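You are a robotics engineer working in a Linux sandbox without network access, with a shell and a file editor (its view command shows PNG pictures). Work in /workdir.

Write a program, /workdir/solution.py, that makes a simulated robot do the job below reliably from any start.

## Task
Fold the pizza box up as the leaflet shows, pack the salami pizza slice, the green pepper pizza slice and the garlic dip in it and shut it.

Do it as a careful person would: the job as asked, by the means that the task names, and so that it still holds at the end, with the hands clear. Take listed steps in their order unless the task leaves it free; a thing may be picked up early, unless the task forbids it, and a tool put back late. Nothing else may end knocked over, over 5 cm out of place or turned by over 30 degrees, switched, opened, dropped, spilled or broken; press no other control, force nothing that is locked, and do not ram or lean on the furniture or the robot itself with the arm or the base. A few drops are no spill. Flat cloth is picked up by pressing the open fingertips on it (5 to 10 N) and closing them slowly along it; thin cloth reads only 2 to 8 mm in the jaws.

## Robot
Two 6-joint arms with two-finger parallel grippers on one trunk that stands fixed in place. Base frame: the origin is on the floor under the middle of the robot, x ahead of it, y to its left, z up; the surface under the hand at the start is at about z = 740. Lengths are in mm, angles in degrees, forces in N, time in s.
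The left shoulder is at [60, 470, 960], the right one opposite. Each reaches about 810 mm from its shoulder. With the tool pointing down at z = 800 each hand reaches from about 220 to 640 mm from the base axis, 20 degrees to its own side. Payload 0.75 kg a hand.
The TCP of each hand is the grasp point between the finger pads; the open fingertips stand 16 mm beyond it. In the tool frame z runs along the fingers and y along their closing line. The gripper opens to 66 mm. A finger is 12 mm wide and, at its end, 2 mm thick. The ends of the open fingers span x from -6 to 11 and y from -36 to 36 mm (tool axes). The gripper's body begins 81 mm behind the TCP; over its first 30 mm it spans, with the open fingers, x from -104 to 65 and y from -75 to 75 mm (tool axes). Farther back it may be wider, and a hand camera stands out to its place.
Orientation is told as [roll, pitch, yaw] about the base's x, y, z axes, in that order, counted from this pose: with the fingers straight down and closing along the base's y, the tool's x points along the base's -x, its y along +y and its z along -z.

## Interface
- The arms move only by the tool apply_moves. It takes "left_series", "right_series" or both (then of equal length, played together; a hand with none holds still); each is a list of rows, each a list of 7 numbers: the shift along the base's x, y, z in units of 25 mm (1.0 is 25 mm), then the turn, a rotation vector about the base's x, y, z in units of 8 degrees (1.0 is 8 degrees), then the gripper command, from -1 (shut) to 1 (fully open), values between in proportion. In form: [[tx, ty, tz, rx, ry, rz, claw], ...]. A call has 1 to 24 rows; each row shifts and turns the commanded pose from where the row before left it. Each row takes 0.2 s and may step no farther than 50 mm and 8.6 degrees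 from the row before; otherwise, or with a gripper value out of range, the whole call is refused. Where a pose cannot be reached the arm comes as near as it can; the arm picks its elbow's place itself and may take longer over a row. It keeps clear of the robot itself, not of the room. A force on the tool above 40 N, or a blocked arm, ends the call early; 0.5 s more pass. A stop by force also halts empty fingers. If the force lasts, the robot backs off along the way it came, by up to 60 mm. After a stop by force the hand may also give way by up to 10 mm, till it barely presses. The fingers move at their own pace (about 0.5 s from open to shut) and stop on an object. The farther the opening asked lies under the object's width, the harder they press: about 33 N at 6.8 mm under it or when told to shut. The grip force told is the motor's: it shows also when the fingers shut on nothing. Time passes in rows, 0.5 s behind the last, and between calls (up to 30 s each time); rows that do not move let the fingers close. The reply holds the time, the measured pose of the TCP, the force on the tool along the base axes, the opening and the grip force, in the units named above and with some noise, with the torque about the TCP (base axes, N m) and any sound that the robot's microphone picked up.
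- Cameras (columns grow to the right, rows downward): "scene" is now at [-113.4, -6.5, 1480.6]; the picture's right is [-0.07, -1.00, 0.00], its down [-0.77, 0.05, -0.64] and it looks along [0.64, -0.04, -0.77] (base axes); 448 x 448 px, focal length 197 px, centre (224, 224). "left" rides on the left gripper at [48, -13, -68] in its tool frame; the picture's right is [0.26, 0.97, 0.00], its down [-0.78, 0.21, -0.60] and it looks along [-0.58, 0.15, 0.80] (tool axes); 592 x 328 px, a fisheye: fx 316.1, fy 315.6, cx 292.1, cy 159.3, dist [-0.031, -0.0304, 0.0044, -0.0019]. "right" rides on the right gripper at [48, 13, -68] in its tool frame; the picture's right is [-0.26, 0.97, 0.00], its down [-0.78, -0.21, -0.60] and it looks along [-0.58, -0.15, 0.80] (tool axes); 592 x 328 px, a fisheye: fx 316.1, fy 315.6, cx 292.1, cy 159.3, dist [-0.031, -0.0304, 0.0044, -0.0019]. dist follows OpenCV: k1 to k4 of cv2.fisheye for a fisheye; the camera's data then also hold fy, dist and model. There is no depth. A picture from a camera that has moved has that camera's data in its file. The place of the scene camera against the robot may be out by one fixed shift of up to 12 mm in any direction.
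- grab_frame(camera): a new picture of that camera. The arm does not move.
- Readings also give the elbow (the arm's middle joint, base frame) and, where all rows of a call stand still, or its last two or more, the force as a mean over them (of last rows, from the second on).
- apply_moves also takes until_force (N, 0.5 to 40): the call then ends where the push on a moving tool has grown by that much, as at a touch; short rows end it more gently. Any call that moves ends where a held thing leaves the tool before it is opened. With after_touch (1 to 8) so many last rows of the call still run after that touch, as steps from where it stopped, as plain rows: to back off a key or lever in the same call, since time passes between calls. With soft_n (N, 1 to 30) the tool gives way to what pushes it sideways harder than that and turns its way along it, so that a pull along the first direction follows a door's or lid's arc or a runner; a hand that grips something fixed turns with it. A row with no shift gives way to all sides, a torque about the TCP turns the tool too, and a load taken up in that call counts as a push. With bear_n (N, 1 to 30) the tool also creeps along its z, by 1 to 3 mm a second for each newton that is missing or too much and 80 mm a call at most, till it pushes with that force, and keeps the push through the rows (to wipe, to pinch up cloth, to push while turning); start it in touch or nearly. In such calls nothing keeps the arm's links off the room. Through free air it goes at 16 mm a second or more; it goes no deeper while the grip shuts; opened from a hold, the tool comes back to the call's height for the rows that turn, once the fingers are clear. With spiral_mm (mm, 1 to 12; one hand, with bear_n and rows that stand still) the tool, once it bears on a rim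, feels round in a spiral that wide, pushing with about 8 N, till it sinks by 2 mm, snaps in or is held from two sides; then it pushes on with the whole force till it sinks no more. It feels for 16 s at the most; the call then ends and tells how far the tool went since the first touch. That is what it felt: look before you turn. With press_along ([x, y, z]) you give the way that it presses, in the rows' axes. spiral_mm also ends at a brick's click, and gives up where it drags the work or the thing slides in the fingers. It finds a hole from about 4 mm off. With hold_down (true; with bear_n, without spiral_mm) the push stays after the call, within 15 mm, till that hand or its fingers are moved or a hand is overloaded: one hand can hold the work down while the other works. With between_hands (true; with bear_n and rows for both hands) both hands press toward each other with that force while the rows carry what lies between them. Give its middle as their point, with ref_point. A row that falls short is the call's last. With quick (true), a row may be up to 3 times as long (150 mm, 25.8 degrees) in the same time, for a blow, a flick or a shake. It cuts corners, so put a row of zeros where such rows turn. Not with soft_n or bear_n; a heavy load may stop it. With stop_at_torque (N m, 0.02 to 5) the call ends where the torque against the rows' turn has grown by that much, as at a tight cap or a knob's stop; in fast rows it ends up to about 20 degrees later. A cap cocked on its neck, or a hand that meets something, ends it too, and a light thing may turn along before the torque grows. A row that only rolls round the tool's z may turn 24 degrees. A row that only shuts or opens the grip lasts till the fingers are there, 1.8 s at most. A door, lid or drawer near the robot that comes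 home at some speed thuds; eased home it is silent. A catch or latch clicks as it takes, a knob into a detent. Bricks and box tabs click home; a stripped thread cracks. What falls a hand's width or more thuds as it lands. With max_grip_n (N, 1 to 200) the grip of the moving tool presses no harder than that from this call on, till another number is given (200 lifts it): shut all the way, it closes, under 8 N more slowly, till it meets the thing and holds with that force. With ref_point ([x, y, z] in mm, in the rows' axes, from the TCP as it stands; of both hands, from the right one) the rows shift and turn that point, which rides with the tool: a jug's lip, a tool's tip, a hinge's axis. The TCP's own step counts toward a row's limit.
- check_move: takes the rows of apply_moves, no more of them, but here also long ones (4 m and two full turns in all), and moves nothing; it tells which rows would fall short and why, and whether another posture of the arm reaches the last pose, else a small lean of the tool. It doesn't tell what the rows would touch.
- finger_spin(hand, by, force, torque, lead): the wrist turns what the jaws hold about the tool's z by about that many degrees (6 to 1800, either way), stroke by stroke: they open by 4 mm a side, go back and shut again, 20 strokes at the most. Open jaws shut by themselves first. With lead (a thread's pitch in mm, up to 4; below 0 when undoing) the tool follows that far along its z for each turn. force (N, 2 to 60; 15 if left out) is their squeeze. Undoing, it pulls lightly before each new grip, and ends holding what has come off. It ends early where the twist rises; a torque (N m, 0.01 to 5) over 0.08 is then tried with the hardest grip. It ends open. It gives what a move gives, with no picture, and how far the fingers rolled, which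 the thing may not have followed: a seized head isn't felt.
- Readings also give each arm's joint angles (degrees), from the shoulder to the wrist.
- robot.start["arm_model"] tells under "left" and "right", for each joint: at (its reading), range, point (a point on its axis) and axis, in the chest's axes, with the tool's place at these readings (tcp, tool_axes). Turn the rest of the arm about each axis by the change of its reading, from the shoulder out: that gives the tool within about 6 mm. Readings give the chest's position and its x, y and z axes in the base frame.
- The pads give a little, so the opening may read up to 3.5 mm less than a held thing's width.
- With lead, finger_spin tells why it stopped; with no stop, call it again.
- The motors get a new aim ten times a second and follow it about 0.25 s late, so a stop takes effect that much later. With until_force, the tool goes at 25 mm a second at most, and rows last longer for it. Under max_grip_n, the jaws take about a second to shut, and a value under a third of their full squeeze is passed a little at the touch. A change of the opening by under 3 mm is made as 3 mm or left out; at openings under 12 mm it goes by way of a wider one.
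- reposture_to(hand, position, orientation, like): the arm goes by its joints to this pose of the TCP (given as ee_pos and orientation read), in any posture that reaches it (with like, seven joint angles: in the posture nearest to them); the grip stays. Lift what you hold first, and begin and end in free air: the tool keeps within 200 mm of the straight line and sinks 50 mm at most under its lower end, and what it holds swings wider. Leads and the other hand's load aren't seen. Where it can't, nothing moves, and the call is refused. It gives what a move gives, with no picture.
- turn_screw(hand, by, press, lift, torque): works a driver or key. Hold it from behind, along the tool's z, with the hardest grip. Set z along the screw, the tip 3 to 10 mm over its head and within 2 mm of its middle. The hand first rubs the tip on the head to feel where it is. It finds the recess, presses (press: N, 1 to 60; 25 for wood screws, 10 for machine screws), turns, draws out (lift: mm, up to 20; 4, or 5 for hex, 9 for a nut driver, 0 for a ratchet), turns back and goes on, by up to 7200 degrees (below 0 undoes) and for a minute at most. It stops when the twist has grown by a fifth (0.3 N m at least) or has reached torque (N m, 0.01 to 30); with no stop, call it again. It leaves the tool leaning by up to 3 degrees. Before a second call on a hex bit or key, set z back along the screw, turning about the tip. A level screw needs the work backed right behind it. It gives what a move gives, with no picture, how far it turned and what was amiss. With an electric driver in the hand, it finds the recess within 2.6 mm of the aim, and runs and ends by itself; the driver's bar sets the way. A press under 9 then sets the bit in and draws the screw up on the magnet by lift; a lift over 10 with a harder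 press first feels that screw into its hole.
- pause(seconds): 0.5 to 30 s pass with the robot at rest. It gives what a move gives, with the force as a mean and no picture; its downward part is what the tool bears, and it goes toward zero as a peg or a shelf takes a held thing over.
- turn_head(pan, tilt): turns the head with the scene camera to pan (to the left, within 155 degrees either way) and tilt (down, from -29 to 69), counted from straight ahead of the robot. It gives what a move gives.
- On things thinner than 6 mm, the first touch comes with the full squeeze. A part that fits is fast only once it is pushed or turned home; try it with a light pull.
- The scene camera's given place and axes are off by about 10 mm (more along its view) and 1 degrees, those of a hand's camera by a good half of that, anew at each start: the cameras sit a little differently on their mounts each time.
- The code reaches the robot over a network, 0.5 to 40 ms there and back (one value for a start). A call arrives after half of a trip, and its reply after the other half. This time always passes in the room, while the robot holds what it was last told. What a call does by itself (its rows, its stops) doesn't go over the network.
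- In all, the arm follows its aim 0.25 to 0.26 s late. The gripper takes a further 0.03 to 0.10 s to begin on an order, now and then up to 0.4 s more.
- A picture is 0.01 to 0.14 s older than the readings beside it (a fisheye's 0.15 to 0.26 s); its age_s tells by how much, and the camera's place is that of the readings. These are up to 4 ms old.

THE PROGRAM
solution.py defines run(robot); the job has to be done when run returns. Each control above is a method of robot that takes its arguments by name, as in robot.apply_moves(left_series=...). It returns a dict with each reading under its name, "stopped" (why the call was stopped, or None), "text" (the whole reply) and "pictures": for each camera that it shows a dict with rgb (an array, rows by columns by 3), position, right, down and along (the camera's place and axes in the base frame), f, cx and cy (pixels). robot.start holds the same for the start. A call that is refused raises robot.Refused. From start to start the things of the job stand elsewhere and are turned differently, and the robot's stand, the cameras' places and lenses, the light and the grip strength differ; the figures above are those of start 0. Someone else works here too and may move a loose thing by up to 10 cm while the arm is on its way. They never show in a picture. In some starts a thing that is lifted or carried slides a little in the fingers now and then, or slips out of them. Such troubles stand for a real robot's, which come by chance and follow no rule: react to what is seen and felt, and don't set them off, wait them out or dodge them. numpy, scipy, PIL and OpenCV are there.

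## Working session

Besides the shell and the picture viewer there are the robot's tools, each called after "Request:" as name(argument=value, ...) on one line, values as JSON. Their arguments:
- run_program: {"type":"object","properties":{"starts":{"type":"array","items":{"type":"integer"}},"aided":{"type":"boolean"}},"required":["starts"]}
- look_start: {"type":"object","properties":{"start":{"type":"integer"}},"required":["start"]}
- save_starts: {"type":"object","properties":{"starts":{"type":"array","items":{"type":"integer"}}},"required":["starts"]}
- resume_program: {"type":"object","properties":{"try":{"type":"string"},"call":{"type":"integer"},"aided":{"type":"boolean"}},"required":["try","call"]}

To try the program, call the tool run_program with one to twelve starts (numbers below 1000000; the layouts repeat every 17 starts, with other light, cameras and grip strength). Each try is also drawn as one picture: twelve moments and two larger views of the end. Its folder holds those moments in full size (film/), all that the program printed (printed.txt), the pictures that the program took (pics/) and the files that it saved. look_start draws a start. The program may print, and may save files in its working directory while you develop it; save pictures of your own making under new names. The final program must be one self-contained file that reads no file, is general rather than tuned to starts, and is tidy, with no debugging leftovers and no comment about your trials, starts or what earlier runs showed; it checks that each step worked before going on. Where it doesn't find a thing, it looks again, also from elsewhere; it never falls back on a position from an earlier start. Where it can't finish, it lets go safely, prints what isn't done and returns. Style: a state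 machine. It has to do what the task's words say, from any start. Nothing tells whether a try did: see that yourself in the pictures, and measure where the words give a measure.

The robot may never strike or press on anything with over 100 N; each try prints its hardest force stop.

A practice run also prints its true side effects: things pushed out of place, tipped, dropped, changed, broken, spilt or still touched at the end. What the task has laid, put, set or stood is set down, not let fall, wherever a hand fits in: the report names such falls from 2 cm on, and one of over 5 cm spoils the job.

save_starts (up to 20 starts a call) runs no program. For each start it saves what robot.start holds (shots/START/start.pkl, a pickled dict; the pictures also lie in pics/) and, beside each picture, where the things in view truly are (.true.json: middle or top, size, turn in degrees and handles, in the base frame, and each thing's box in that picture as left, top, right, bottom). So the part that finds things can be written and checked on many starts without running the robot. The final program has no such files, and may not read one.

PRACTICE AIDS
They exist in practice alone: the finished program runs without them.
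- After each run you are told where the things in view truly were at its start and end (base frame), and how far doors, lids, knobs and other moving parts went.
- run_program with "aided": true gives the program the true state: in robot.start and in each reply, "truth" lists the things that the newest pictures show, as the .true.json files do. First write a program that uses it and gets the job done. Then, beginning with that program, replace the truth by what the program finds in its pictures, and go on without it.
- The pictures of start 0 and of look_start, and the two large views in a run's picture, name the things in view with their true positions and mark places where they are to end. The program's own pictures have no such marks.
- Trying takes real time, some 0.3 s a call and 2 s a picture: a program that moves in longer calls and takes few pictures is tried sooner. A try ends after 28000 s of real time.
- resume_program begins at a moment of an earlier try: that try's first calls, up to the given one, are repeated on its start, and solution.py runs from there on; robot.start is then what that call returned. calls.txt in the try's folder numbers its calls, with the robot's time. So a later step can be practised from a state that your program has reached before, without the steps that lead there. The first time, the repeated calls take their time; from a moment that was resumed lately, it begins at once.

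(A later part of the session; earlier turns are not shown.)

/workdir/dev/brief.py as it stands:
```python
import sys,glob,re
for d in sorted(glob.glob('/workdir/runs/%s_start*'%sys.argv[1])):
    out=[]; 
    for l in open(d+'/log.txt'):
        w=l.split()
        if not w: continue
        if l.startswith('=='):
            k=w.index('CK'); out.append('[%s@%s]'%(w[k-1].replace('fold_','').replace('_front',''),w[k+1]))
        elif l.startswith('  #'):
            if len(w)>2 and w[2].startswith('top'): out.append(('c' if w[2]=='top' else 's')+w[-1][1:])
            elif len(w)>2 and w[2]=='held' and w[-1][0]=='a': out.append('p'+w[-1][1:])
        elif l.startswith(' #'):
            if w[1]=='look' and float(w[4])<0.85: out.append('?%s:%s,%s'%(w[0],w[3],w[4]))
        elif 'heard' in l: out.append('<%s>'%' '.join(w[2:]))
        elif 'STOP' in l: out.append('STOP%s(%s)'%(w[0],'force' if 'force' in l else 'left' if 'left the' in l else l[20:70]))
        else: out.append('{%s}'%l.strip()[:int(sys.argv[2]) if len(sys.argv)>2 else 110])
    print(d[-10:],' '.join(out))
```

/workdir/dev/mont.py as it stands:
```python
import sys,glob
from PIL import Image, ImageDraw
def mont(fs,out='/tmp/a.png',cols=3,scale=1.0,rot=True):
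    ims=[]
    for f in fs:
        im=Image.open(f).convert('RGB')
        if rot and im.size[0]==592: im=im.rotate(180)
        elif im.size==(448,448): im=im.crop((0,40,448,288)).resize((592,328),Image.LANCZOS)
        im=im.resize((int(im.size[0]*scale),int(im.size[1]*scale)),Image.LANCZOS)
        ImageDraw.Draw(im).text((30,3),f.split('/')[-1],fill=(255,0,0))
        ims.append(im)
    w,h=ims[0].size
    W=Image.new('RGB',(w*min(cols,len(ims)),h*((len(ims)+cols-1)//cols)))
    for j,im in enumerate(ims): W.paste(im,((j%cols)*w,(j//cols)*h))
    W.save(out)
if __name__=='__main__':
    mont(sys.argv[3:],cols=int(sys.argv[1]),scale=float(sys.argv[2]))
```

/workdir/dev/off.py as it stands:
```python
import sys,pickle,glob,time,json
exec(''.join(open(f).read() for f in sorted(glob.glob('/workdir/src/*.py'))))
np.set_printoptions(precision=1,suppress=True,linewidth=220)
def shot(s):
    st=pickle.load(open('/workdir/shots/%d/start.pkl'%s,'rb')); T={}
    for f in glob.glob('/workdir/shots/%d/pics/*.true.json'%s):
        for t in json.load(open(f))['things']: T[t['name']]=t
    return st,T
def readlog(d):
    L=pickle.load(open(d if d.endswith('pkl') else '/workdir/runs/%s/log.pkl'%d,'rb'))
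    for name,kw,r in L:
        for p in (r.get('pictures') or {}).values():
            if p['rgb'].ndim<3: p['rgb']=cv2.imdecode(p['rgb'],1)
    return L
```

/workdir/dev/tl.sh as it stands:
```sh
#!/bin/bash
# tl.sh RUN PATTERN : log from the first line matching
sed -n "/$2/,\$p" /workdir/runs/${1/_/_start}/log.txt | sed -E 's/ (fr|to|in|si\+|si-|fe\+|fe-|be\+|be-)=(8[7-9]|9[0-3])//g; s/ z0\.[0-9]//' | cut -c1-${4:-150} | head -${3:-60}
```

Request:
run_program(starts=[68,69,79,85,96,71,73,74,76,78], aided=true)

```text
start 68: the program ran to its end; ended at 1339 s after 737 calls; force stops 0; side effects: none; picture: runs/074_start68/film.png
truly, at the start (base frame, mm): pizza box middle [539.0, -265.0, 741.0], turned 5.0 degrees; salami pizza slice middle [636.0, 243.0, 761.0], turned -90.0 degrees; pizza box inside top [539.0, -264.0, 743.0], turned 5.0 degrees; green pepper pizza slice middle [549.0, 242.0, 761.0], turned 90.0 degrees; garlic dip middle [454.0, 243.0, 764.0], turned -90.0 degrees; pizza box left back ear middle [418.0, -160.0, 741.0], turned to 0.0 degrees (shut 90.0, open 0.0); pizza box left lid wing middle [417.0, -45.0, 741.0], turned to 0.0 degrees (shut 90.0, open 0.0); pizza box lid flap middle [508.0, 67.0, 741.0], turned to 0.0 degrees (shut 90.0, open 0.0); pizza box left side middle [428.0, -275.0, 741.0], turned to 0.0 degrees (shut 90.0, open 0.0); pizza box lid middle [518.0, -39.0, 741.0], turned to 0.0 degrees (shut 90.0, open 0.0); pizza serving board middle [544.0, 243.0, 746.0], turned -90.0 degrees; pizza box back wall middle [528.0, -149.0, 741.0], turned to -0.0 degrees (shut 90.0, open 0.0); pizza box left front ear middle [439.0, -392.0, 741.0], turned to -0.0 degrees (shut 90.0, open 0.0); pizza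 box right lid wing middle [618.0, -26.0, 741.0], turned to 0.0 degrees (shut 90.0, open 0.0)
truly, at the end (base frame, mm): pizza box middle [413.0, 0.0, 741.0], turned 179.0 degrees; salami pizza slice middle [445.0, 10.0, 752.0], turned 87.0 degrees; pizza box inside top [413.0, -2.0, 743.0], turned 179.0 degrees; green pepper pizza slice middle [374.0, 7.0, 752.0], turned 93.0 degrees; garlic dip middle [412.0, -45.0, 755.0], turned -115.0 degrees; pizza serving board middle [544.0, 243.0, 746.0], turned -90.0 degrees
truly, parts that move: pizza box left back ear turns from 90 (shut) to 0 (open) degrees: 0 at the start, -14.4 to 155.6 on the way, 89.5 at the end; pizza box left lid wing turns from 90 (shut) to 0 (open) degrees: 0 at the start, 0 to 156.3 on the way, 92.4 at the end; pizza box lid flap turns from 90 (shut) to 0 (open) degrees: 0 at the start, 0 to 144.8 on the way, 85.1 at the end; pizza box left side turns from 90 (shut) to 0 (open) degrees: 0 at the start, 0 to 142.8 on the way, 90.8 at the end; pizza box lid turns from 90 (shut) to 0 (open) degrees: 0 at the start, -1.6 to 94.7 on the way, 94.6 at the end; pizza box back wall turns from 90 (shut) to 0 (open) degrees: -0 at the start, -1.9 to 90.6 on the way, 87.6 at the end; pizza box left front ear turns from 90 (shut) to 0 (open) degrees: -0 at the start, -14.2 to 157 on the way, 89.6 at the end; pizza box right lid wing turns from 90 (shut) to 0 (open) degrees: 0 at the start, 0 to 151 on the way, 89.2 at the end

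start 69: the program ran to its end; ended at 1256 s after 714 calls; force stops 0; side effects: none; picture: runs/074_start69/film.png
truly, at the start (base frame, mm): pizza box middle [496.0, -273.0, 741.0], turned 10.0 degrees; salami pizza slice middle [642.0, 241.0, 761.0], turned -90.0 degrees; pizza box inside top [495.0, -272.0, 743.0], turned 10.0 degrees; green pepper pizza slice middle [555.0, 239.0, 761.0], turned 90.0 degrees; garlic dip middle [460.0, 240.0, 764.0], turned -90.0 degrees; pizza box left back ear middle [366.0, -179.0, 741.0], turned to 0.0 degrees (shut 90.0, open 0.0); pizza box left lid wing middle [355.0, -65.0, 741.0], turned to 0.0 degrees (shut 90.0, open 0.0); pizza box lid flap middle [436.0, 55.0, 741.0], turned to 0.0 degrees (shut 90.0, open 0.0); pizza box back wall middle [475.0, -159.0, 741.0], turned to -0.0 degrees (shut 90.0, open 0.0); pizza box lid middle [455.0, -50.0, 741.0], turned to 0.0 degrees (shut 90.0, open 0.0); pizza serving board middle [550.0, 240.0, 746.0], turned -90.0 degrees; pizza box left side middle [386.0, -293.0, 741.0], turned to 0.0 degrees (shut 90.0, open 0.0); pizza box right lid wing middle [554.0, -28.0, 741.0], turned to 0.0 degrees (shut 90.0, open 0.0); pizza box right back ear middle [584.0, -140.0, 741.0], turned to 0.0 degrees (shut 90.0, open 0.0); pizza box left front ear middle [408.0, -409.0, 741.0], turned to -0.0 degrees (shut 90.0, open 0.0); pizza box right side middle [605.0, -253.0, 741.0], turned to 0.0 degrees (shut 90.0, open 0.0)
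truly, at the end (base frame, mm): pizza box middle [414.0, 4.0, 741.0], turned -180.0 degrees; salami pizza slice middle [446.0, 11.0, 752.0], turned 89.0 degrees; pizza box inside top [414.0, 2.0, 743.0], turned -180.0 degrees; green pepper pizza slice middle [378.0, 6.0, 752.0], turned 93.0 degrees; garlic dip middle [413.0, -41.0, 755.0], turned -116.0 degrees
truly, parts that move: pizza box left back ear turns from 90 (shut) to 0 (open) degrees: 0 at the start, -7.3 to 156.2 on the way, 89.5 at the end; pizza box left lid wing turns from 90 (shut) to 0 (open) degrees: 0 at the start, 0 to 160.6 on the way, 95 at the end; pizza box lid flap turns from 90 (shut) to 0 (open) degrees: 0 at the start, 0 to 142.9 on the way, 85.1 at the end; pizza box back wall turns from 90 (shut) to 0 (open) degrees: -0 at the start, -2 to 90.5 on the way, 87.6 at the end; pizza box lid turns from 90 (shut) to 0 (open) degrees: 0 at the start, -1.7 to 94.7 on the way, 94.6 at the end; pizza box left side turns from 90 (shut) to 0 (open) degrees: 0 at the start, 0 to 139.5 on the way, 90.2 at the end; pizza box right lid wing turns from 90 (shut) to 0 (open) degrees: 0 at the start, 0 to 154.1 on the way, 89.1 at the end; pizza box right back ear turns from 90 (shut) to 0 (open) degrees: 0 at the start, -19.9 to 151.7 on the way, 89.5 at the end

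start 79: the program ran to its end; ended at 1181 s after 672 calls; force stops 0; side effects: none; picture: runs/074_start79/film.png
truly, at the start (base frame, mm): pizza box middle [485.0, -262.0, 741.0], turned 7.0 degrees; salami pizza slice middle [634.0, 302.0, 761.0], turned -91.0 degrees; pizza box inside top [485.0, -260.0, 743.0], turned 7.0 degrees; green pepper pizza slice middle [547.0, 302.0, 761.0], turned 89.0 degrees; garlic dip middle [452.0, 304.0, 764.0], turned -91.0 degrees; pizza box left lid wing middle [358.0, -44.0, 741.0], turned to 0.0 degrees (shut 90.0, open 0.0); pizza box left back ear middle [362.0, -160.0, 741.0], turned to 0.0 degrees (shut 90.0, open 0.0); pizza box lid middle [459.0, -36.0, 741.0], turned to 0.0 degrees (shut 90.0, open 0.0); pizza box back wall middle [472.0, -146.0, 741.0], turned to -0.0 degrees (shut 90.0, open 0.0); pizza box left side middle [375.0, -275.0, 741.0], turned to 0.0 degrees (shut 90.0, open 0.0); pizza box lid flap middle [447.0, 70.0, 741.0], turned to 0.0 degrees (shut 90.0, open 0.0); pizza box right lid wing middle [559.0, -21.0, 741.0], turned to 0.0 degrees (shut 90.0, open 0.0); pizza box right back ear middle [582.0, -134.0, 741.0], turned to 0.0 degrees (shut 90.0, open 0.0); pizza box right side middle [596.0, -249.0, 741.0], turned to 0.0 degrees (shut 90.0, open 0.0); pizza box left front ear middle [388.0, -391.0, 741.0], turned to -0.0 degrees (shut 90.0, open 0.0); pizza box front wall middle [499.0, -377.0, 741.0], turned to -0.0 degrees (shut 90.0, open 0.0)
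truly, at the end (base frame, mm): pizza box middle [406.0, 2.0, 741.0], turned -180.0 degrees; salami pizza slice middle [438.0, 13.0, 752.0], turned 90.0 degrees; pizza box inside top [406.0, 1.0, 743.0], turned -180.0 degrees; green pepper pizza slice middle [370.0, 4.0, 752.0], turned 93.0 degrees; garlic dip middle [407.0, -45.0, 755.0], turned -123.0 degrees; pizza serving board middle [542.0, 303.0, 746.0], turned -91.0 degrees
truly, parts that move: pizza box left lid wing turns from 90 (shut) to 0 (open) degrees: 0 at the start, 0 to 158.5 on the way, 93.5 at the end; pizza box left back ear turns from 90 (shut) to 0 (open) degrees: 0 at the start, -13.2 to 157.2 on the way, 89.4 at the end; pizza box lid turns from 90 (shut) to 0 (open) degrees: 0 at the start, -1.9 to 94.7 on the way, 94.6 at the end; pizza box back wall turns from 90 (shut) to 0 (open) degrees: -0 at the start, -0.6 to 90.6 on the way, 87.6 at the end; pizza box left side turns from 90 (shut) to 0 (open) degrees: 0 at the start, 0 to 142.3 on the way, 89.6 at the end; pizza box lid flap turns from 90 (shut) to 0 (open) degrees: 0 at the start, 0 to 141.1 on the way, 85.1 at the end; pizza box right lid wing turns from 90 (shut) to 0 (open) degrees: 0 at the start, 0 to 151.3 on the way, 89.2 at the end; pizza box right back ear turns from 90 (shut) to 0 (open) degrees: 0 at the start, -24.8 to 158.9 on the way, 89.4 at the end

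start 85: the program ran to its end; ended at 1281 s after 734 calls; force stops 0; side effects: none; picture: runs/074_start85/film.png
truly, at the start (base frame, mm): pizza box middle [539.0, -265.0, 741.0], turned 5.0 degrees; salami pizza slice middle [636.0, 243.0, 761.0], turned -90.0 degrees; pizza box inside top [539.0, -264.0, 743.0], turned 5.0 degrees; green pepper pizza slice middle [549.0, 242.0, 761.0], turned 90.0 degrees; garlic dip middle [454.0, 243.0, 764.0], turned -90.0 degrees; pizza box left back ear middle [418.0, -160.0, 741.0], turned to 0.0 degrees (shut 90.0, open 0.0); pizza box left side middle [428.0, -275.0, 741.0], turned to 0.0 degrees (shut 90.0, open 0.0); pizza box lid flap middle [508.0, 67.0, 741.0], turned to 0.0 degrees (shut 90.0, open 0.0); pizza box left lid wing middle [417.0, -45.0, 741.0], turned to 0.0 degrees (shut 90.0, open 0.0); pizza serving board middle [544.0, 243.0, 746.0], turned -90.0 degrees; pizza box back wall middle [528.0, -149.0, 741.0], turned to -0.0 degrees (shut 90.0, open 0.0); pizza box lid middle [518.0, -39.0, 741.0], turned to 0.0 degrees (shut 90.0, open 0.0); pizza box left front ear middle [439.0, -392.0, 741.0], turned to -0.0 degrees (shut 90.0, open 0.0)
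truly, at the end (base frame, mm): pizza box middle [409.0, -1.0, 741.0], turned -180.0 degrees; salami pizza slice middle [444.0, 7.0, 752.0], turned 88.0 degrees; pizza box inside top [409.0, -3.0, 743.0], turned -180.0 degrees; green pepper pizza slice middle [374.0, 4.0, 752.0], turned 93.0 degrees; garlic dip middle [409.0, -46.0, 755.0], turned -116.0 degrees; pizza serving board middle [544.0, 243.0, 746.0], turned -90.0 degrees
truly, parts that move: pizza box left back ear turns from 90 (shut) to 0 (open) degrees: 0 at the start, -14.2 to 155 on the way, 89.5 at the end; pizza box left side turns from 90 (shut) to 0 (open) degrees: 0 at the start, 0 to 142.8 on the way, 90.8 at the end; pizza box lid flap turns from 90 (shut) to 0 (open) degrees: 0 at the start, 0 to 146.6 on the way, 85.1 at the end; pizza box left lid wing turns from 90 (shut) to 0 (open) degrees: 0 at the start, 0 to 158.5 on the way, 93.4 at the end; pizza box back wall turns from 90 (shut) to 0 (open) degrees: -0 at the start, -1.7 to 90.6 on the way, 87.6 at the end; pizza box lid turns from 90 (shut) to 0 (open) degrees: 0 at the start, -1.7 to 94.7 on the way, 94.6 at the end; pizza box left front ear turns from 90 (shut) to 0 (open) degrees: -0 at the start, -14 to 159 on the way, 89.6 at the end; pizza box inner wall turns from 90 (shut) to 0 (open) degrees: 0 at the start, -0.1 to 110.3 on the way, 91.7 at the end

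start 96: the program ran to its end; ended at 1183 s after 661 calls; force stops 0; side effects: none; picture: runs/074_start96/film.png
truly, at the start (base frame, mm): pizza box middle [485.0, -262.0, 741.0], turned 7.0 degrees; salami pizza slice middle [634.0, 302.0, 761.0], turned -91.0 degrees; pizza box inside top [485.0, -260.0, 743.0], turned 7.0 degrees; green pepper pizza slice middle [547.0, 302.0, 761.0], turned 89.0 degrees; garlic dip middle [452.0, 304.0, 764.0], turned -91.0 degrees; pizza box lid flap middle [447.0, 70.0, 741.0], turned to 0.0 degrees (shut 90.0, open 0.0); pizza box left lid wing middle [358.0, -44.0, 741.0], turned to 0.0 degrees (shut 90.0, open 0.0); pizza box lid middle [459.0, -36.0, 741.0], turned to 0.0 degrees (shut 90.0, open 0.0); pizza serving board middle [542.0, 303.0, 746.0], turned -91.0 degrees; pizza box right lid wing middle [559.0, -21.0, 741.0], turned to 0.0 degrees (shut 90.0, open 0.0); pizza box left back ear middle [362.0, -160.0, 741.0], turned to 0.0 degrees (shut 90.0, open 0.0); pizza box back wall middle [472.0, -146.0, 741.0], turned to -0.0 degrees (shut 90.0, open 0.0); pizza box left side middle [375.0, -275.0, 741.0], turned to 0.0 degrees (shut 90.0, open 0.0); pizza box right back ear middle [582.0, -134.0, 741.0], turned to 0.0 degrees (shut 90.0, open 0.0)
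truly, at the end (base frame, mm): pizza box middle [409.0, -3.0, 741.0], turned -180.0 degrees; salami pizza slice middle [440.0, 10.0, 752.0], turned 89.0 degrees; pizza box inside top [409.0, -5.0, 743.0], turned -180.0 degrees; green pepper pizza slice middle [374.0, 0.0, 752.0], turned 94.0 degrees; garlic dip middle [410.0, -48.0, 755.0], turned -123.0 degrees; pizza serving board middle [542.0, 303.0, 746.0], turned -91.0 degrees
truly, parts that move: pizza box lid flap turns from 90 (shut) to 0 (open) degrees: 0 at the start, 0 to 140 on the way, 85.1 at the end; pizza box left lid wing turns from 90 (shut) to 0 (open) degrees: 0 at the start, 0 to 158 on the way, 93.4 at the end; pizza box lid turns from 90 (shut) to 0 (open) degrees: 0 at the start, -1.6 to 94.7 on the way, 94.6 at the end; pizza box right lid wing turns from 90 (shut) to 0 (open) degrees: 0 at the start, 0 to 152.7 on the way, 90 at the end; pizza box left back ear turns from 90 (shut) to 0 (open) degrees: 0 at the start, -5.5 to 153.8 on the way, 89.4 at the end; pizza box back wall turns from 90 (shut) to 0 (open) degrees: -0 at the start, -2.5 to 90.5 on the way, 87.6 at the end; pizza box left side turns from 90 (shut) to 0 (open) degrees: 0 at the start, 0 to 138.2 on the way, 89.6 at the end; pizza box right back ear turns from 90 (shut) to 0 (open) degrees: 0 at the start, -24.7 to 155.3 on the way, 89.5 at the end

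start 71: the program ran to its end; ended at 1103 s after 607 calls; force stops 1, the hardest at 40 N; side effects: none; picture: runs/074_start71/film.png
truly, at the start (base frame, mm): pizza box middle [329.0, -65.0, 741.0], turned -5.0 degrees; salami pizza slice middle [440.0, 452.0, 761.0], turned -89.0 degrees; pizza box inside top [329.0, -63.0, 743.0], turned -5.0 degrees; green pepper pizza slice middle [353.0, 450.0, 761.0], turned 91.0 degrees; garlic dip middle [258.0, 449.0, 764.0], turned -89.0 degrees; pizza box left back ear middle [228.0, 60.0, 741.0], turned to 0.0 degrees (shut 90.0, open 0.0); pizza box back wall middle [339.0, 51.0, 741.0], turned to -0.0 degrees (shut 90.0, open 0.0); pizza box left side middle [218.0, -55.0, 741.0], turned to 0.0 degrees (shut 90.0, open 0.0); pizza box left lid wing middle [248.0, 174.0, 741.0], turned to 0.0 degrees (shut 90.0, open 0.0); pizza box lid middle [349.0, 162.0, 741.0], turned to 0.0 degrees (shut 90.0, open 0.0); pizza box right back ear middle [449.0, 41.0, 741.0], turned to 0.0 degrees (shut 90.0, open 0.0); pizza box right side middle [440.0, -74.0, 741.0], turned to 0.0 degrees (shut 90.0, open 0.0); pizza box right lid wing middle [450.0, 156.0, 741.0], turned to 0.0 degrees (shut 90.0, open 0.0); pizza box left front ear middle [208.0, -172.0, 741.0], turned to -0.0 degrees (shut 90.0, open 0.0); pizza box front wall middle [319.0, -180.0, 741.0], turned to -0.0 degrees (shut 90.0, open 0.0); pizza box lid flap middle [358.0, 268.0, 741.0], turned to 0.0 degrees (shut 90.0, open 0.0)
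truly, at the end (base frame, mm): pizza box middle [393.0, 16.0, 741.0], turned 180.0 degrees; salami pizza slice middle [423.0, 27.0, 752.0], turned 90.0 degrees; pizza box inside top [393.0, 14.0, 743.0], turned 180.0 degrees; green pepper pizza slice middle [358.0, 21.0, 752.0], turned 92.0 degrees; garlic dip middle [393.0, -28.0, 755.0], turned -139.0 degrees; pizza serving board middle [348.0, 450.0, 746.0], turned -89.0 degrees
truly, parts that move: pizza box left back ear turns from 90 (shut) to 0 (open) degrees: 0 at the start, -14.2 to 156.6 on the way, 89.4 at the end; pizza box back wall turns from 90 (shut) to 0 (open) degrees: -0 at the start, -1.3 to 90.6 on the way, 87.6 at the end; pizza box left side turns from 90 (shut) to 0 (open) degrees: 0 at the start, 0 to 142.8 on the way, 89.7 at the end; pizza box left lid wing turns from 90 (shut) to 0 (open) degrees: 0 at the start, 0 to 161.3 on the way, 95.3 at the end; pizza box lid turns from 90 (shut) to 0 (open) degrees: 0 at the start, -1.4 to 94.7 on the way, 94.6 at the end; pizza box right back ear turns from 90 (shut) to 0 (open) degrees: 0 at the start, -14.4 to 154.4 on the way, 89.4 at the end; pizza box right side turns from 90 (shut) to 0 (open) degrees: 0 at the start, 0 to 142.8 on the way, 89.7 at the end; pizza box right lid wing turns from 90 (shut) to 0 (open) degrees: 0 at the start, 0 to 153.4 on the way, 89.3 at the end

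start 73: the program ran to its end; ended at 1104 s after 615 calls; force stops 0; side effects: none; picture: runs/074_start73/film.png
truly, at the start (base frame, mm): pizza box middle [289.0, -90.0, 741.0], turned 11.0 degrees; salami pizza slice middle [442.0, 390.0, 761.0], turned -90.0 degrees; pizza box inside top [288.0, -88.0, 743.0], turned 11.0 degrees; green pepper pizza slice middle [355.0, 389.0, 761.0], turned 90.0 degrees; garlic dip middle [260.0, 390.0, 764.0], turned -90.0 degrees; pizza box back wall middle [266.0, 24.0, 741.0], turned to -0.0 degrees (shut 90.0, open 0.0); pizza box right back ear middle [375.0, 45.0, 741.0], turned to 0.0 degrees (shut 90.0, open 0.0); pizza box lid middle [245.0, 133.0, 741.0], turned to -0.0 degrees (shut 90.0, open 0.0); pizza box left back ear middle [157.0, 2.0, 741.0], turned to 0.0 degrees (shut 90.0, open 0.0); pizza box right lid wing middle [343.0, 156.0, 741.0], turned to 0.0 degrees (shut 90.0, open 0.0); pizza serving board middle [350.0, 390.0, 746.0], turned -90.0 degrees; pizza box left lid wing middle [145.0, 117.0, 741.0], turned to 0.0 degrees (shut 90.0, open 0.0); pizza box right side middle [398.0, -68.0, 741.0], turned to 0.0 degrees (shut 90.0, open 0.0); pizza box left side middle [180.0, -111.0, 741.0], turned to 0.0 degrees (shut 90.0, open 0.0); pizza box lid flap middle [224.0, 237.0, 741.0], turned to 0.0 degrees (shut 90.0, open 0.0); pizza box front wall middle [311.0, -204.0, 741.0], turned to -0.0 degrees (shut 90.0, open 0.0)
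truly, at the end (base frame, mm): pizza box middle [392.0, 18.0, 741.0], turned -180.0 degrees; salami pizza slice middle [423.0, 29.0, 752.0], turned 89.0 degrees; pizza box inside top [392.0, 16.0, 743.0], turned -180.0 degrees; green pepper pizza slice middle [358.0, 22.0, 752.0], turned 93.0 degrees; garlic dip middle [391.0, -25.0, 755.0], turned -123.0 degrees; pizza serving board middle [350.0, 390.0, 746.0], turned -90.0 degrees
truly, parts that move: pizza box back wall turns from 90 (shut) to 0 (open) degrees: -0 at the start, -1.1 to 90.6 on the way, 87.6 at the end; pizza box right back ear turns from 90 (shut) to 0 (open) degrees: 0 at the start, -20.4 to 154.1 on the way, 89.5 at the end; pizza box lid turns from 90 (shut) to 0 (open) degrees: -0 at the start, -1.5 to 94.7 on the way, 94.6 at the end; pizza box left back ear turns from 90 (shut) to 0 (open) degrees: 0 at the start, -10.5 to 156.9 on the way, 89.5 at the end; pizza box right lid wing turns from 90 (shut) to 0 (open) degrees: 0 at the start, 0 to 152.9 on the way, 88.9 at the end; pizza box left lid wing turns from 90 (shut) to 0 (open) degrees: 0 at the start, 0 to 160.9 on the way, 95.2 at the end; pizza box right side turns from 90 (shut) to 0 (open) degrees: 0 at the start, 0 to 144.8 on the way, 90.3 at the end; pizza box left side turns from 90 (shut) to 0 (open) degrees: 0 at the start, 0 to 141 on the way, 90.9 at the end

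start 74: the program ran to its end; ended at 1282 s after 751 calls; force stops 1, the hardest at 40 N; side effects: none; picture: runs/074_start74/film.png
truly, at the start (base frame, mm): pizza box middle [393.0, -161.0, 741.0], turned 0.0 degrees; salami pizza slice middle [542.0, 291.0, 761.0], turned -90.0 degrees; pizza box inside top [393.0, -160.0, 743.0], turned 0.0 degrees; green pepper pizza slice middle [455.0, 289.0, 761.0], turned 90.0 degrees; garlic dip middle [360.0, 290.0, 764.0], turned -90.0 degrees; pizza box back wall middle [394.0, -45.0, 741.0], turned to -0.0 degrees (shut 90.0, open 0.0); pizza box left back ear middle [283.0, -45.0, 741.0], turned to 0.0 degrees (shut 90.0, open 0.0); pizza box lid middle [395.0, 66.0, 741.0], turned to 0.0 degrees (shut 90.0, open 0.0); pizza box left side middle [282.0, -161.0, 741.0], turned to 0.0 degrees (shut 90.0, open 0.0); pizza box left lid wing middle [294.0, 70.0, 741.0], turned to 0.0 degrees (shut 90.0, open 0.0); pizza box right back ear middle [505.0, -46.0, 741.0], turned to 0.0 degrees (shut 90.0, open 0.0); pizza box right lid wing middle [496.0, 69.0, 741.0], turned to 0.0 degrees (shut 90.0, open 0.0); pizza box right side middle [505.0, -162.0, 741.0], turned to 0.0 degrees (shut 90.0, open 0.0); pizza box lid flap middle [395.0, 172.0, 741.0], turned to 0.0 degrees (shut 90.0, open 0.0); pizza serving board middle [450.0, 290.0, 746.0], turned -90.0 degrees; pizza box front wall middle [393.0, -278.0, 741.0], turned to -0.0 degrees (shut 90.0, open 0.0)
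truly, at the end (base frame, mm): pizza box middle [396.0, 26.0, 741.0], turned -180.0 degrees; salami pizza slice middle [428.0, 38.0, 752.0], turned 90.0 degrees; pizza box inside top [396.0, 25.0, 743.0], turned -180.0 degrees; green pepper pizza slice middle [362.0, 25.0, 752.0], turned 92.0 degrees; garlic dip middle [395.0, -17.0, 755.0], turned -115.0 degrees; pizza serving board middle [450.0, 290.0, 746.0], turned -90.0 degrees
truly, parts that move: pizza box back wall turns from 90 (shut) to 0 (open) degrees: -0 at the start, -2.6 to 90.6 on the way, 87.6 at the end; pizza box left back ear turns from 90 (shut) to 0 (open) degrees: 0 at the start, -7.5 to 155.7 on the way, 89.4 at the end; pizza box lid turns from 90 (shut) to 0 (open) degrees: 0 at the start, -1.5 to 94.7 on the way, 94.6 at the end; pizza box left side turns from 90 (shut) to 0 (open) degrees: 0 at the start, 0 to 139.6 on the way, 89.8 at the end; pizza box left lid wing turns from 90 (shut) to 0 (open) degrees: 0 at the start, 0 to 161.5 on the way, 95.9 at the end; pizza box right back ear turns from 90 (shut) to 0 (open) degrees: 0 at the start, -18.1 to 158.6 on the way, 89.5 at the end; pizza box right lid wing turns from 90 (shut) to 0 (open) degrees: 0 at the start, 0 to 151.5 on the way, 88.7 at the end; pizza box right side turns from 90 (shut) to 0 (open) degrees: 0 at the start, 0 to 144 on the way, 90.2 at the end

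start 76: the program ran to its end; ended at 1115 s after 632 calls; force stops 0; side effects: none; picture: runs/074_start76/film.png
truly, at the start (base frame, mm): pizza box middle [339.0, -186.0, 741.0], turned 22.0 degrees; salami pizza slice middle [492.0, 290.0, 761.0], turned -90.0 degrees; pizza box inside top [338.0, -185.0, 743.0], turned 22.0 degrees; green pepper pizza slice middle [405.0, 289.0, 761.0], turned 90.0 degrees; garlic dip middle [310.0, 290.0, 764.0], turned -90.0 degrees; pizza box back wall middle [295.0, -79.0, 741.0], turned to -0.0 degrees (shut 90.0, open 0.0); pizza box right back ear middle [398.0, -37.0, 741.0], turned to 0.0 degrees (shut 90.0, open 0.0); pizza box right side middle [442.0, -145.0, 741.0], turned to -0.0 degrees (shut 90.0, open 0.0); pizza box lid middle [253.0, 24.0, 741.0], turned to -0.0 degrees (shut 90.0, open 0.0); pizza box right lid wing middle [345.0, 65.0, 741.0], turned to 0.0 degrees (shut 90.0, open 0.0); pizza box left back ear middle [192.0, -121.0, 741.0], turned to 0.0 degrees (shut 90.0, open 0.0); pizza box left side middle [236.0, -228.0, 741.0], turned to 0.0 degrees (shut 90.0, open 0.0); pizza box left lid wing middle [158.0, -11.0, 741.0], turned to 0.0 degrees (shut 90.0, open 0.0); pizza serving board middle [400.0, 290.0, 746.0], turned -90.0 degrees; pizza box front wall middle [383.0, -294.0, 741.0], turned to -0.0 degrees (shut 90.0, open 0.0); pizza box right front ear middle [486.0, -253.0, 741.0], turned to -0.0 degrees (shut 90.0, open 0.0)
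truly, at the end (base frame, mm): pizza box middle [389.0, 17.0, 741.0], turned -180.0 degrees; salami pizza slice middle [418.0, 28.0, 752.0], turned 91.0 degrees; pizza box inside top [389.0, 15.0, 743.0], turned -180.0 degrees; green pepper pizza slice middle [355.0, 22.0, 752.0], turned 93.0 degrees; garlic dip middle [387.0, -25.0, 755.0], turned -111.0 degrees; pizza serving board middle [400.0, 290.0, 746.0], turned -90.0 degrees
truly, parts that move: pizza box back wall turns from 90 (shut) to 0 (open) degrees: -0 at the start, -1.3 to 90.6 on the way, 87.6 at the end; pizza box right back ear turns from 90 (shut) to 0 (open) degrees: 0 at the start, -19.9 to 156.5 on the way, 89.4 at the end; pizza box right side turns from 90 (shut) to 0 (open) degrees: -0 at the start, -0 to 144.7 on the way, 90.1 at the end; pizza box lid turns from 90 (shut) to 0 (open) degrees: -0 at the start, -1.5 to 94.7 on the way, 94.6 at the end; pizza box right lid wing turns from 90 (shut) to 0 (open) degrees: 0 at the start, 0 to 153.9 on the way, 89.2 at the end; pizza box left back ear turns from 90 (shut) to 0 (open) degrees: 0 at the start, -9.7 to 157.8 on the way, 89.4 at the end; pizza box left side turns from 90 (shut) to 0 (open) degrees: 0 at the start, 0 to 140.6 on the way, 89.6 at the end; pizza box left lid wing turns from 90 (shut) to 0 (open) degrees: 0 at the start, 0 to 160.3 on the way, 94.7 at the end

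start 78: the program ran to its end; ended at 1113 s after 637 calls; force stops 0; side effects: none; picture: runs/074_start78/film.png
truly, at the start (base frame, mm): pizza box middle [466.0, -218.0, 741.0], turned -1.0 degrees; salami pizza slice middle [542.0, 291.0, 761.0], turned -90.0 degrees; pizza box inside top [466.0, -217.0, 743.0], turned -1.0 degrees; green pepper pizza slice middle [455.0, 289.0, 761.0], turned 90.0 degrees; garlic dip middle [360.0, 290.0, 764.0], turned -90.0 degrees; pizza box left back ear middle [357.0, -100.0, 741.0], turned to 0.0 degrees (shut 90.0, open 0.0); pizza box left lid wing middle [370.0, 14.0, 741.0], turned to 0.0 degrees (shut 90.0, open 0.0); pizza serving board middle [450.0, 290.0, 746.0], turned -90.0 degrees; pizza box back wall middle [468.0, -102.0, 741.0], turned to -0.0 degrees (shut 90.0, open 0.0); pizza box left side middle [355.0, -216.0, 741.0], turned to 0.0 degrees (shut 90.0, open 0.0); pizza box lid flap middle [473.0, 115.0, 741.0], turned to 0.0 degrees (shut 90.0, open 0.0); pizza box lid middle [471.0, 9.0, 741.0], turned to 0.0 degrees (shut 90.0, open 0.0); pizza box right back ear middle [579.0, -105.0, 741.0], turned to 0.0 degrees (shut 90.0, open 0.0); pizza box left front ear middle [353.0, -334.0, 741.0], turned to -0.0 degrees (shut 90.0, open 0.0); pizza box right lid wing middle [572.0, 10.0, 741.0], turned to 0.0 degrees (shut 90.0, open 0.0); pizza box right side middle [577.0, -221.0, 741.0], turned to 0.0 degrees (shut 90.0, open 0.0)
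truly, at the end (base frame, mm): pizza box middle [390.0, 18.0, 741.0], turned 180.0 degrees; salami pizza slice middle [419.0, 27.0, 752.0], turned 89.0 degrees; pizza box inside top [390.0, 16.0, 743.0], turned 180.0 degrees; green pepper pizza slice middle [355.0, 21.0, 752.0], turned 93.0 degrees; garlic dip middle [386.0, -24.0, 755.0], turned -115.0 degrees; pizza serving board middle [450.0, 290.0, 746.0], turned -90.0 degrees
truly, parts that move: pizza box left back ear turns from 90 (shut) to 0 (open) degrees: 0 at the start, -18.2 to 154.6 on the way, 89.4 at the end; pizza box left lid wing turns from 90 (shut) to 0 (open) degrees: 0 at the start, 0 to 161 on the way, 95.2 at the end; pizza box back wall turns from 90 (shut) to 0 (open) degrees: -0 at the start, -2.7 to 90.5 on the way, 87.6 at the end; pizza box left side turns from 90 (shut) to 0 (open) degrees: 0 at the start, 0 to 144 on the way, 89.6 at the end; pizza box lid flap turns from 90 (shut) to 0 (open) degrees: 0 at the start, 0 to 145 on the way, 85.1 at the end; pizza box lid turns from 90 (shut) to 0 (open) degrees: 0 at the start, -1.5 to 94.7 on the way, 94.6 at the end; pizza box right back ear turns from 90 (shut) to 0 (open) degrees: 0 at the start, -24.1 to 153.4 on the way, 89.4 at the end; pizza box left front ear turns from 90 (shut) to 0 (open) degrees: -0 at the start, -17.9 to 157.9 on the way, 89.6 at the end
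```

```bash
cd /workdir; python3 dev/brief.py 074 90 | sed -E 's/\{END[^}]*\}//; s/STOP#[0-9]+\(left\) //g; s/\[survey@0\] \[sides@13\] //' | cut -c1-1200
```

```text
74_start68 [side+@13] c18 s64 s140 p147 [side-@76] c48 s76 s136 p143 [ears@191] [raise@263] [roll@315] <click, click> ?#350:n96,0.77 [lock@350] [crease_lid@356] [wing+@356] c64 s137 p151 [wing-@406] ?#428:n53,0.83 c15 c79 s146 p156 [flap@473] c61 s143 p142 p145 [raise_lid@535] [raise_lid@574] [pack@593] [pack@631] [pack@673] [pack@700] [shut@703] 
74_start69 [side-@13] c51 s136 p140 [side+@67] c4 c53 s70 s138 p145 [ears@194] [raise@253] [roll@304] <click, click> [lock@338] [crease_lid@344] [wing+@344] c60 s136 p154 [wing-@396] ?#419:n53,0.83 c14 c83 s148 p161 [flap@463] c62 s138 p143 [raise_lid@517] [raise_lid@554] [pack@572] [pack@609] [pack@644] [pack@677] [shut@680] 
74_start71 [side-@13] c57 s137 p143 [side+@66] c14 STOP#85(force) c27 s135 p143 [ears@114] ?#146:n65,0.82 [raise@195] [roll@243] <click, click> [lock@264] [crease_lid@269] [wing+@269] c59 s138 p153 [wing-@320] c21 c93 s152 p161 [flap@385] c66 s148 p140 [raise_lid@419] [raise_lid@457] [pack@475] [pack@508] [pack@537] [pack@570] [shut@573] 
74_start73 [side-@13] c54 s136 p141 [side+@89] c16 c73 s126 p145 [ears@136] [raise@197] [roll@246] <click, click> ?#261:n118,0.83 [lock@261] [crease_lid@266] [wing+@266] c53 s138 p153 [wing-@321] c18 s68 s149 p161 [flap@391] c63 s139 p140 [raise_lid@423] [raise_lid@460] [pack@478] [pack@513] [pack@543] [pack@577] [shut@580] 
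74_start74 [side-@13] c24 s70 s134 p140 [side+@75] c-0 c3 c8 c56 s65 s138 p144 [ears@153] [raise@227] [roll@276] <click, click> [lock@290] [crease_lid@296] [wing+@296] c18 c85 s144 p152 [wing-@362] ?#387:n46,0.82 c4 c54 STOP#419(force) s36 s55 s144 p153 p162 [flap@475] c58 s131 p139 [raise_lid@533] [raise_lid@571] [pack@590] [pack@627] {pack: the green pepper pizza slice is gone from its place} [pack@649] [pack@681] [pack@713] [shut@716] 
74_start76 [side-@13] c51 s135 p141 [side+@89] c9 c59 s76 s138 p145 [ears@152] [raise@213] [roll@260] <click, click> [lock@274] [crease_lid@280] [wing+@280] c56 s138 p154 [wing-@336] c17 c85 s144 p160 [flap@406] c66 s140 p142 [raise_lid@440] [raise_lid@477] [pack@495] [pack@526] [pack@562] [pack@595] [shut@598] 
74_start78 [survey@0] [sides@16] [side-@16] c51 s76 s135 p144 [side+@65] c0 c10 c63 s137 p146 [ears@146] [raise@206] [roll@255] <click, click> [lock@283] [crease_lid@288] [wing+@288] c60 s125 p153 [wing-@341] c11 c74 s152 p161 [flap@410] c60 s145 p143 [raise_lid@442] [raise_lid@482] [pack@500] [pack@533] [pack@568] [pack@599] [shut@602] 
74_start79 [side+@13] c10 c64 s136 p146 [side-@74] ?#101:n55,0.81 c51 ?#111:n57,0.79 s89 ?#121:n58,0.81 s132 ?#133:n55,0.77 p142 [ears@146] [raise@219] [roll@266] <click, click> [lock@284] [crease_lid@290] [wing+@290] c57 s137 p151 [wing-@343] c10 c68 s142 p158 [flap@412] c60 s139 p141 [raise_lid@467] [raise_lid@505] [pack@524] [pack@563] [pack@597] [pack@635] [shut@638] 
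74_start85 [side+@13] c4 c24 s76 s128 p146 [side-@93] c22 s76 s136 p143 [ears@159] [raise@235] [roll@283] <click, click> [lock@322] [crease_lid@327] [wing+@327] c55 s142 p154 [wing-@386] c8 c64 s60 s148 p158 [flap@468] c60 s138 p142 p147 [raise_lid@537] [raise_lid@572] [pack@591] [pack@626] [pack@664] [pack@695] [shut@698] 
74_start96 [side+@13] c9 c60 s136 p146 [side-@80] c21 s135 p138 [ears@138] [raise@215] [roll@265] <click, click> [lock@280] [crease_lid@286] [wing+@286] c56 s128 p153 [wing-@340] c9 c66 s144 p158 [flap@410] c57 s137 p140 [raise_lid@467] [raise_lid@503] [pack@522] [pack@557] [pack@591] [pack@624] [shut@627] 
```

View /workdir/runs/074_start74/film.png

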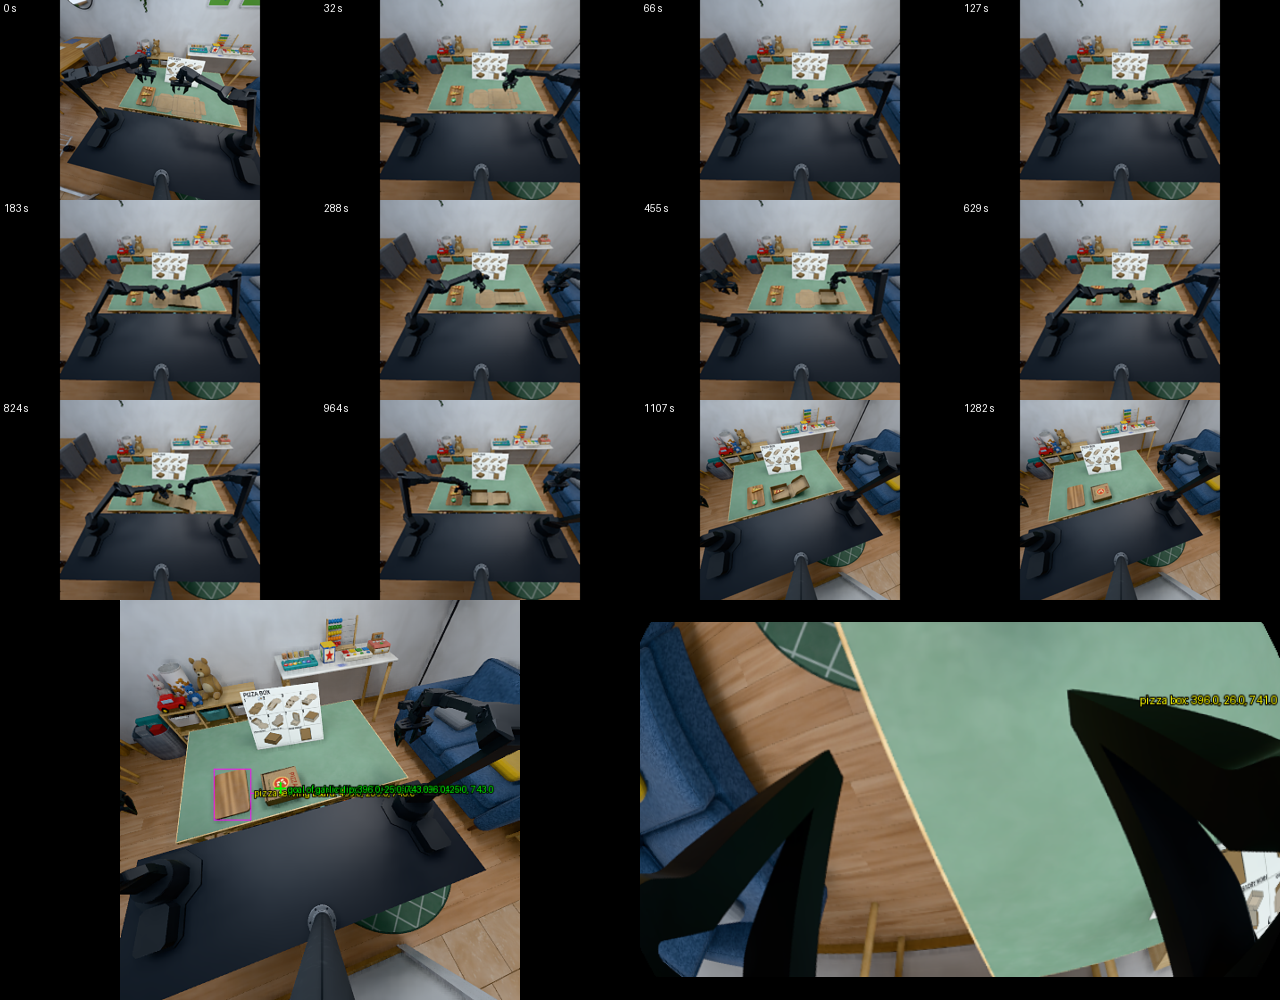

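```bash
cd /workdir && ls pics runs/074_start74/film; dev/tl.sh 074_74 'pack CK 627' 16 150; python3 dev/see.py 074_79:111,133 074_68:350 074_73:261 074_71:146 074_74:387
```

```text
pics:

runs/074_start74/film:
00_0s.png
01_32s.png
02_66s.png
03_127s.png
04_183s.png
05_288s.png
06_455s.png
07_629s.png
08_824s.png
09_964s.png
10_1107s.png
11_1282s.png
== pack CK 627 t=1085 398,33,741 y-179 t0 to=94 in=85 ba=27 fl=80 be+=94
 #630 look l n122 0.97 s0.7 at 398,29,180 off -0,-4,-0.6 
  #630 sal in box m0.94 tip z136.8 w66/0.1 true uv -32,-28 y-1 foot 3 tilt 0 err 1,-6,1.2,1
  #630 gre in box m-1.00 tip z136.8 w66/0.1 true uv -62,-272 y-1 foot 12 tilt 0
  #633 gre seek m0.90 tip z129.7 w66/0.1 true uv -62,-272 y-1 foot 12 tilt 0 err 4,-4,-1.6,-2
 #636 look r n180 1.00 s0.8 at 397,30,180 off -1,-3,-0.5 ba=27~1(27) li=-1~1(-1)
  #640 gre hover m-1.00 tip z53.6 w66/0.1 true uv -123,-246 y-4 foot 12 tilt 0
pack: the green pepper pizza slice is gone from its place
 #649 look r n100 0.99 s0.6 at 395,32,180 off -3,-1,-0.8 
== pack CK 649 t=1113 398,33,741 y-179 t0 to=94 in=85 ba=27 be+=94 wi+=89
 #653 look l n121 0.98 s1.0 at 397,30,180 off -1,-3,-0.6 
  #653 sal in box m0.94 tip z135.3 w66/0.0 true uv -32,-28 y-1 foot 3 tilt 0 err 1,-6,0.0,1
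  #653 gre in box m-1.00 tip z135.3 w66/0.0 true uv -123,-246 y-4 foot 12 tilt 0
  #656 gre seek m0.89 tip z127.9 w66/0.1 true uv -123,-246 y-4 foot 12 tilt 0 err 4,-6,-0.5,-1
 #659 look r n185 1.00 s0.6 at 396,30,180 off -2,-3,-0.5 ba=27~1(27) li=-1~1(-1)
  #663 gre hover m0.90 tip z55.0 w66/0.0 true uv -123,-246 y-4 foot 12 tilt 0 err 2,-3,-0.2,-1
111 56 0.79 [ 496.6 -304.8   24.1] ([495.0, -302.0, 742.0], 24.0) {'side-': '22~2.3'}
133 55 0.79 [ 497.5 -303.8   24.1] ([495.0, -302.0, 742.0], 24.0) {'side-': '72~1.1'}
350 106 0.88 [440.2 -58.5 171.3] ([437.0, -53.0, 741.0], 172.0) {'front': '86~2.0', 'top': '80~7.0', 'inner': '100~7.0'}
261 122 0.88 [374.9 -87.4 172.7] ([369.0, -80.0, 741.0], 173.0) {'front': '86~2.5', 'top': '80~7.0', 'inner': '100~7.0'}
146 65 0.82 [ 406.7 -292.1    0.2] ([401.0, -293.0, 742.0], 0.0) {}
387 45 0.80 [420.8 -22.6 173.2] ([422.0, -21.0, 741.0], 174.0) {}
```

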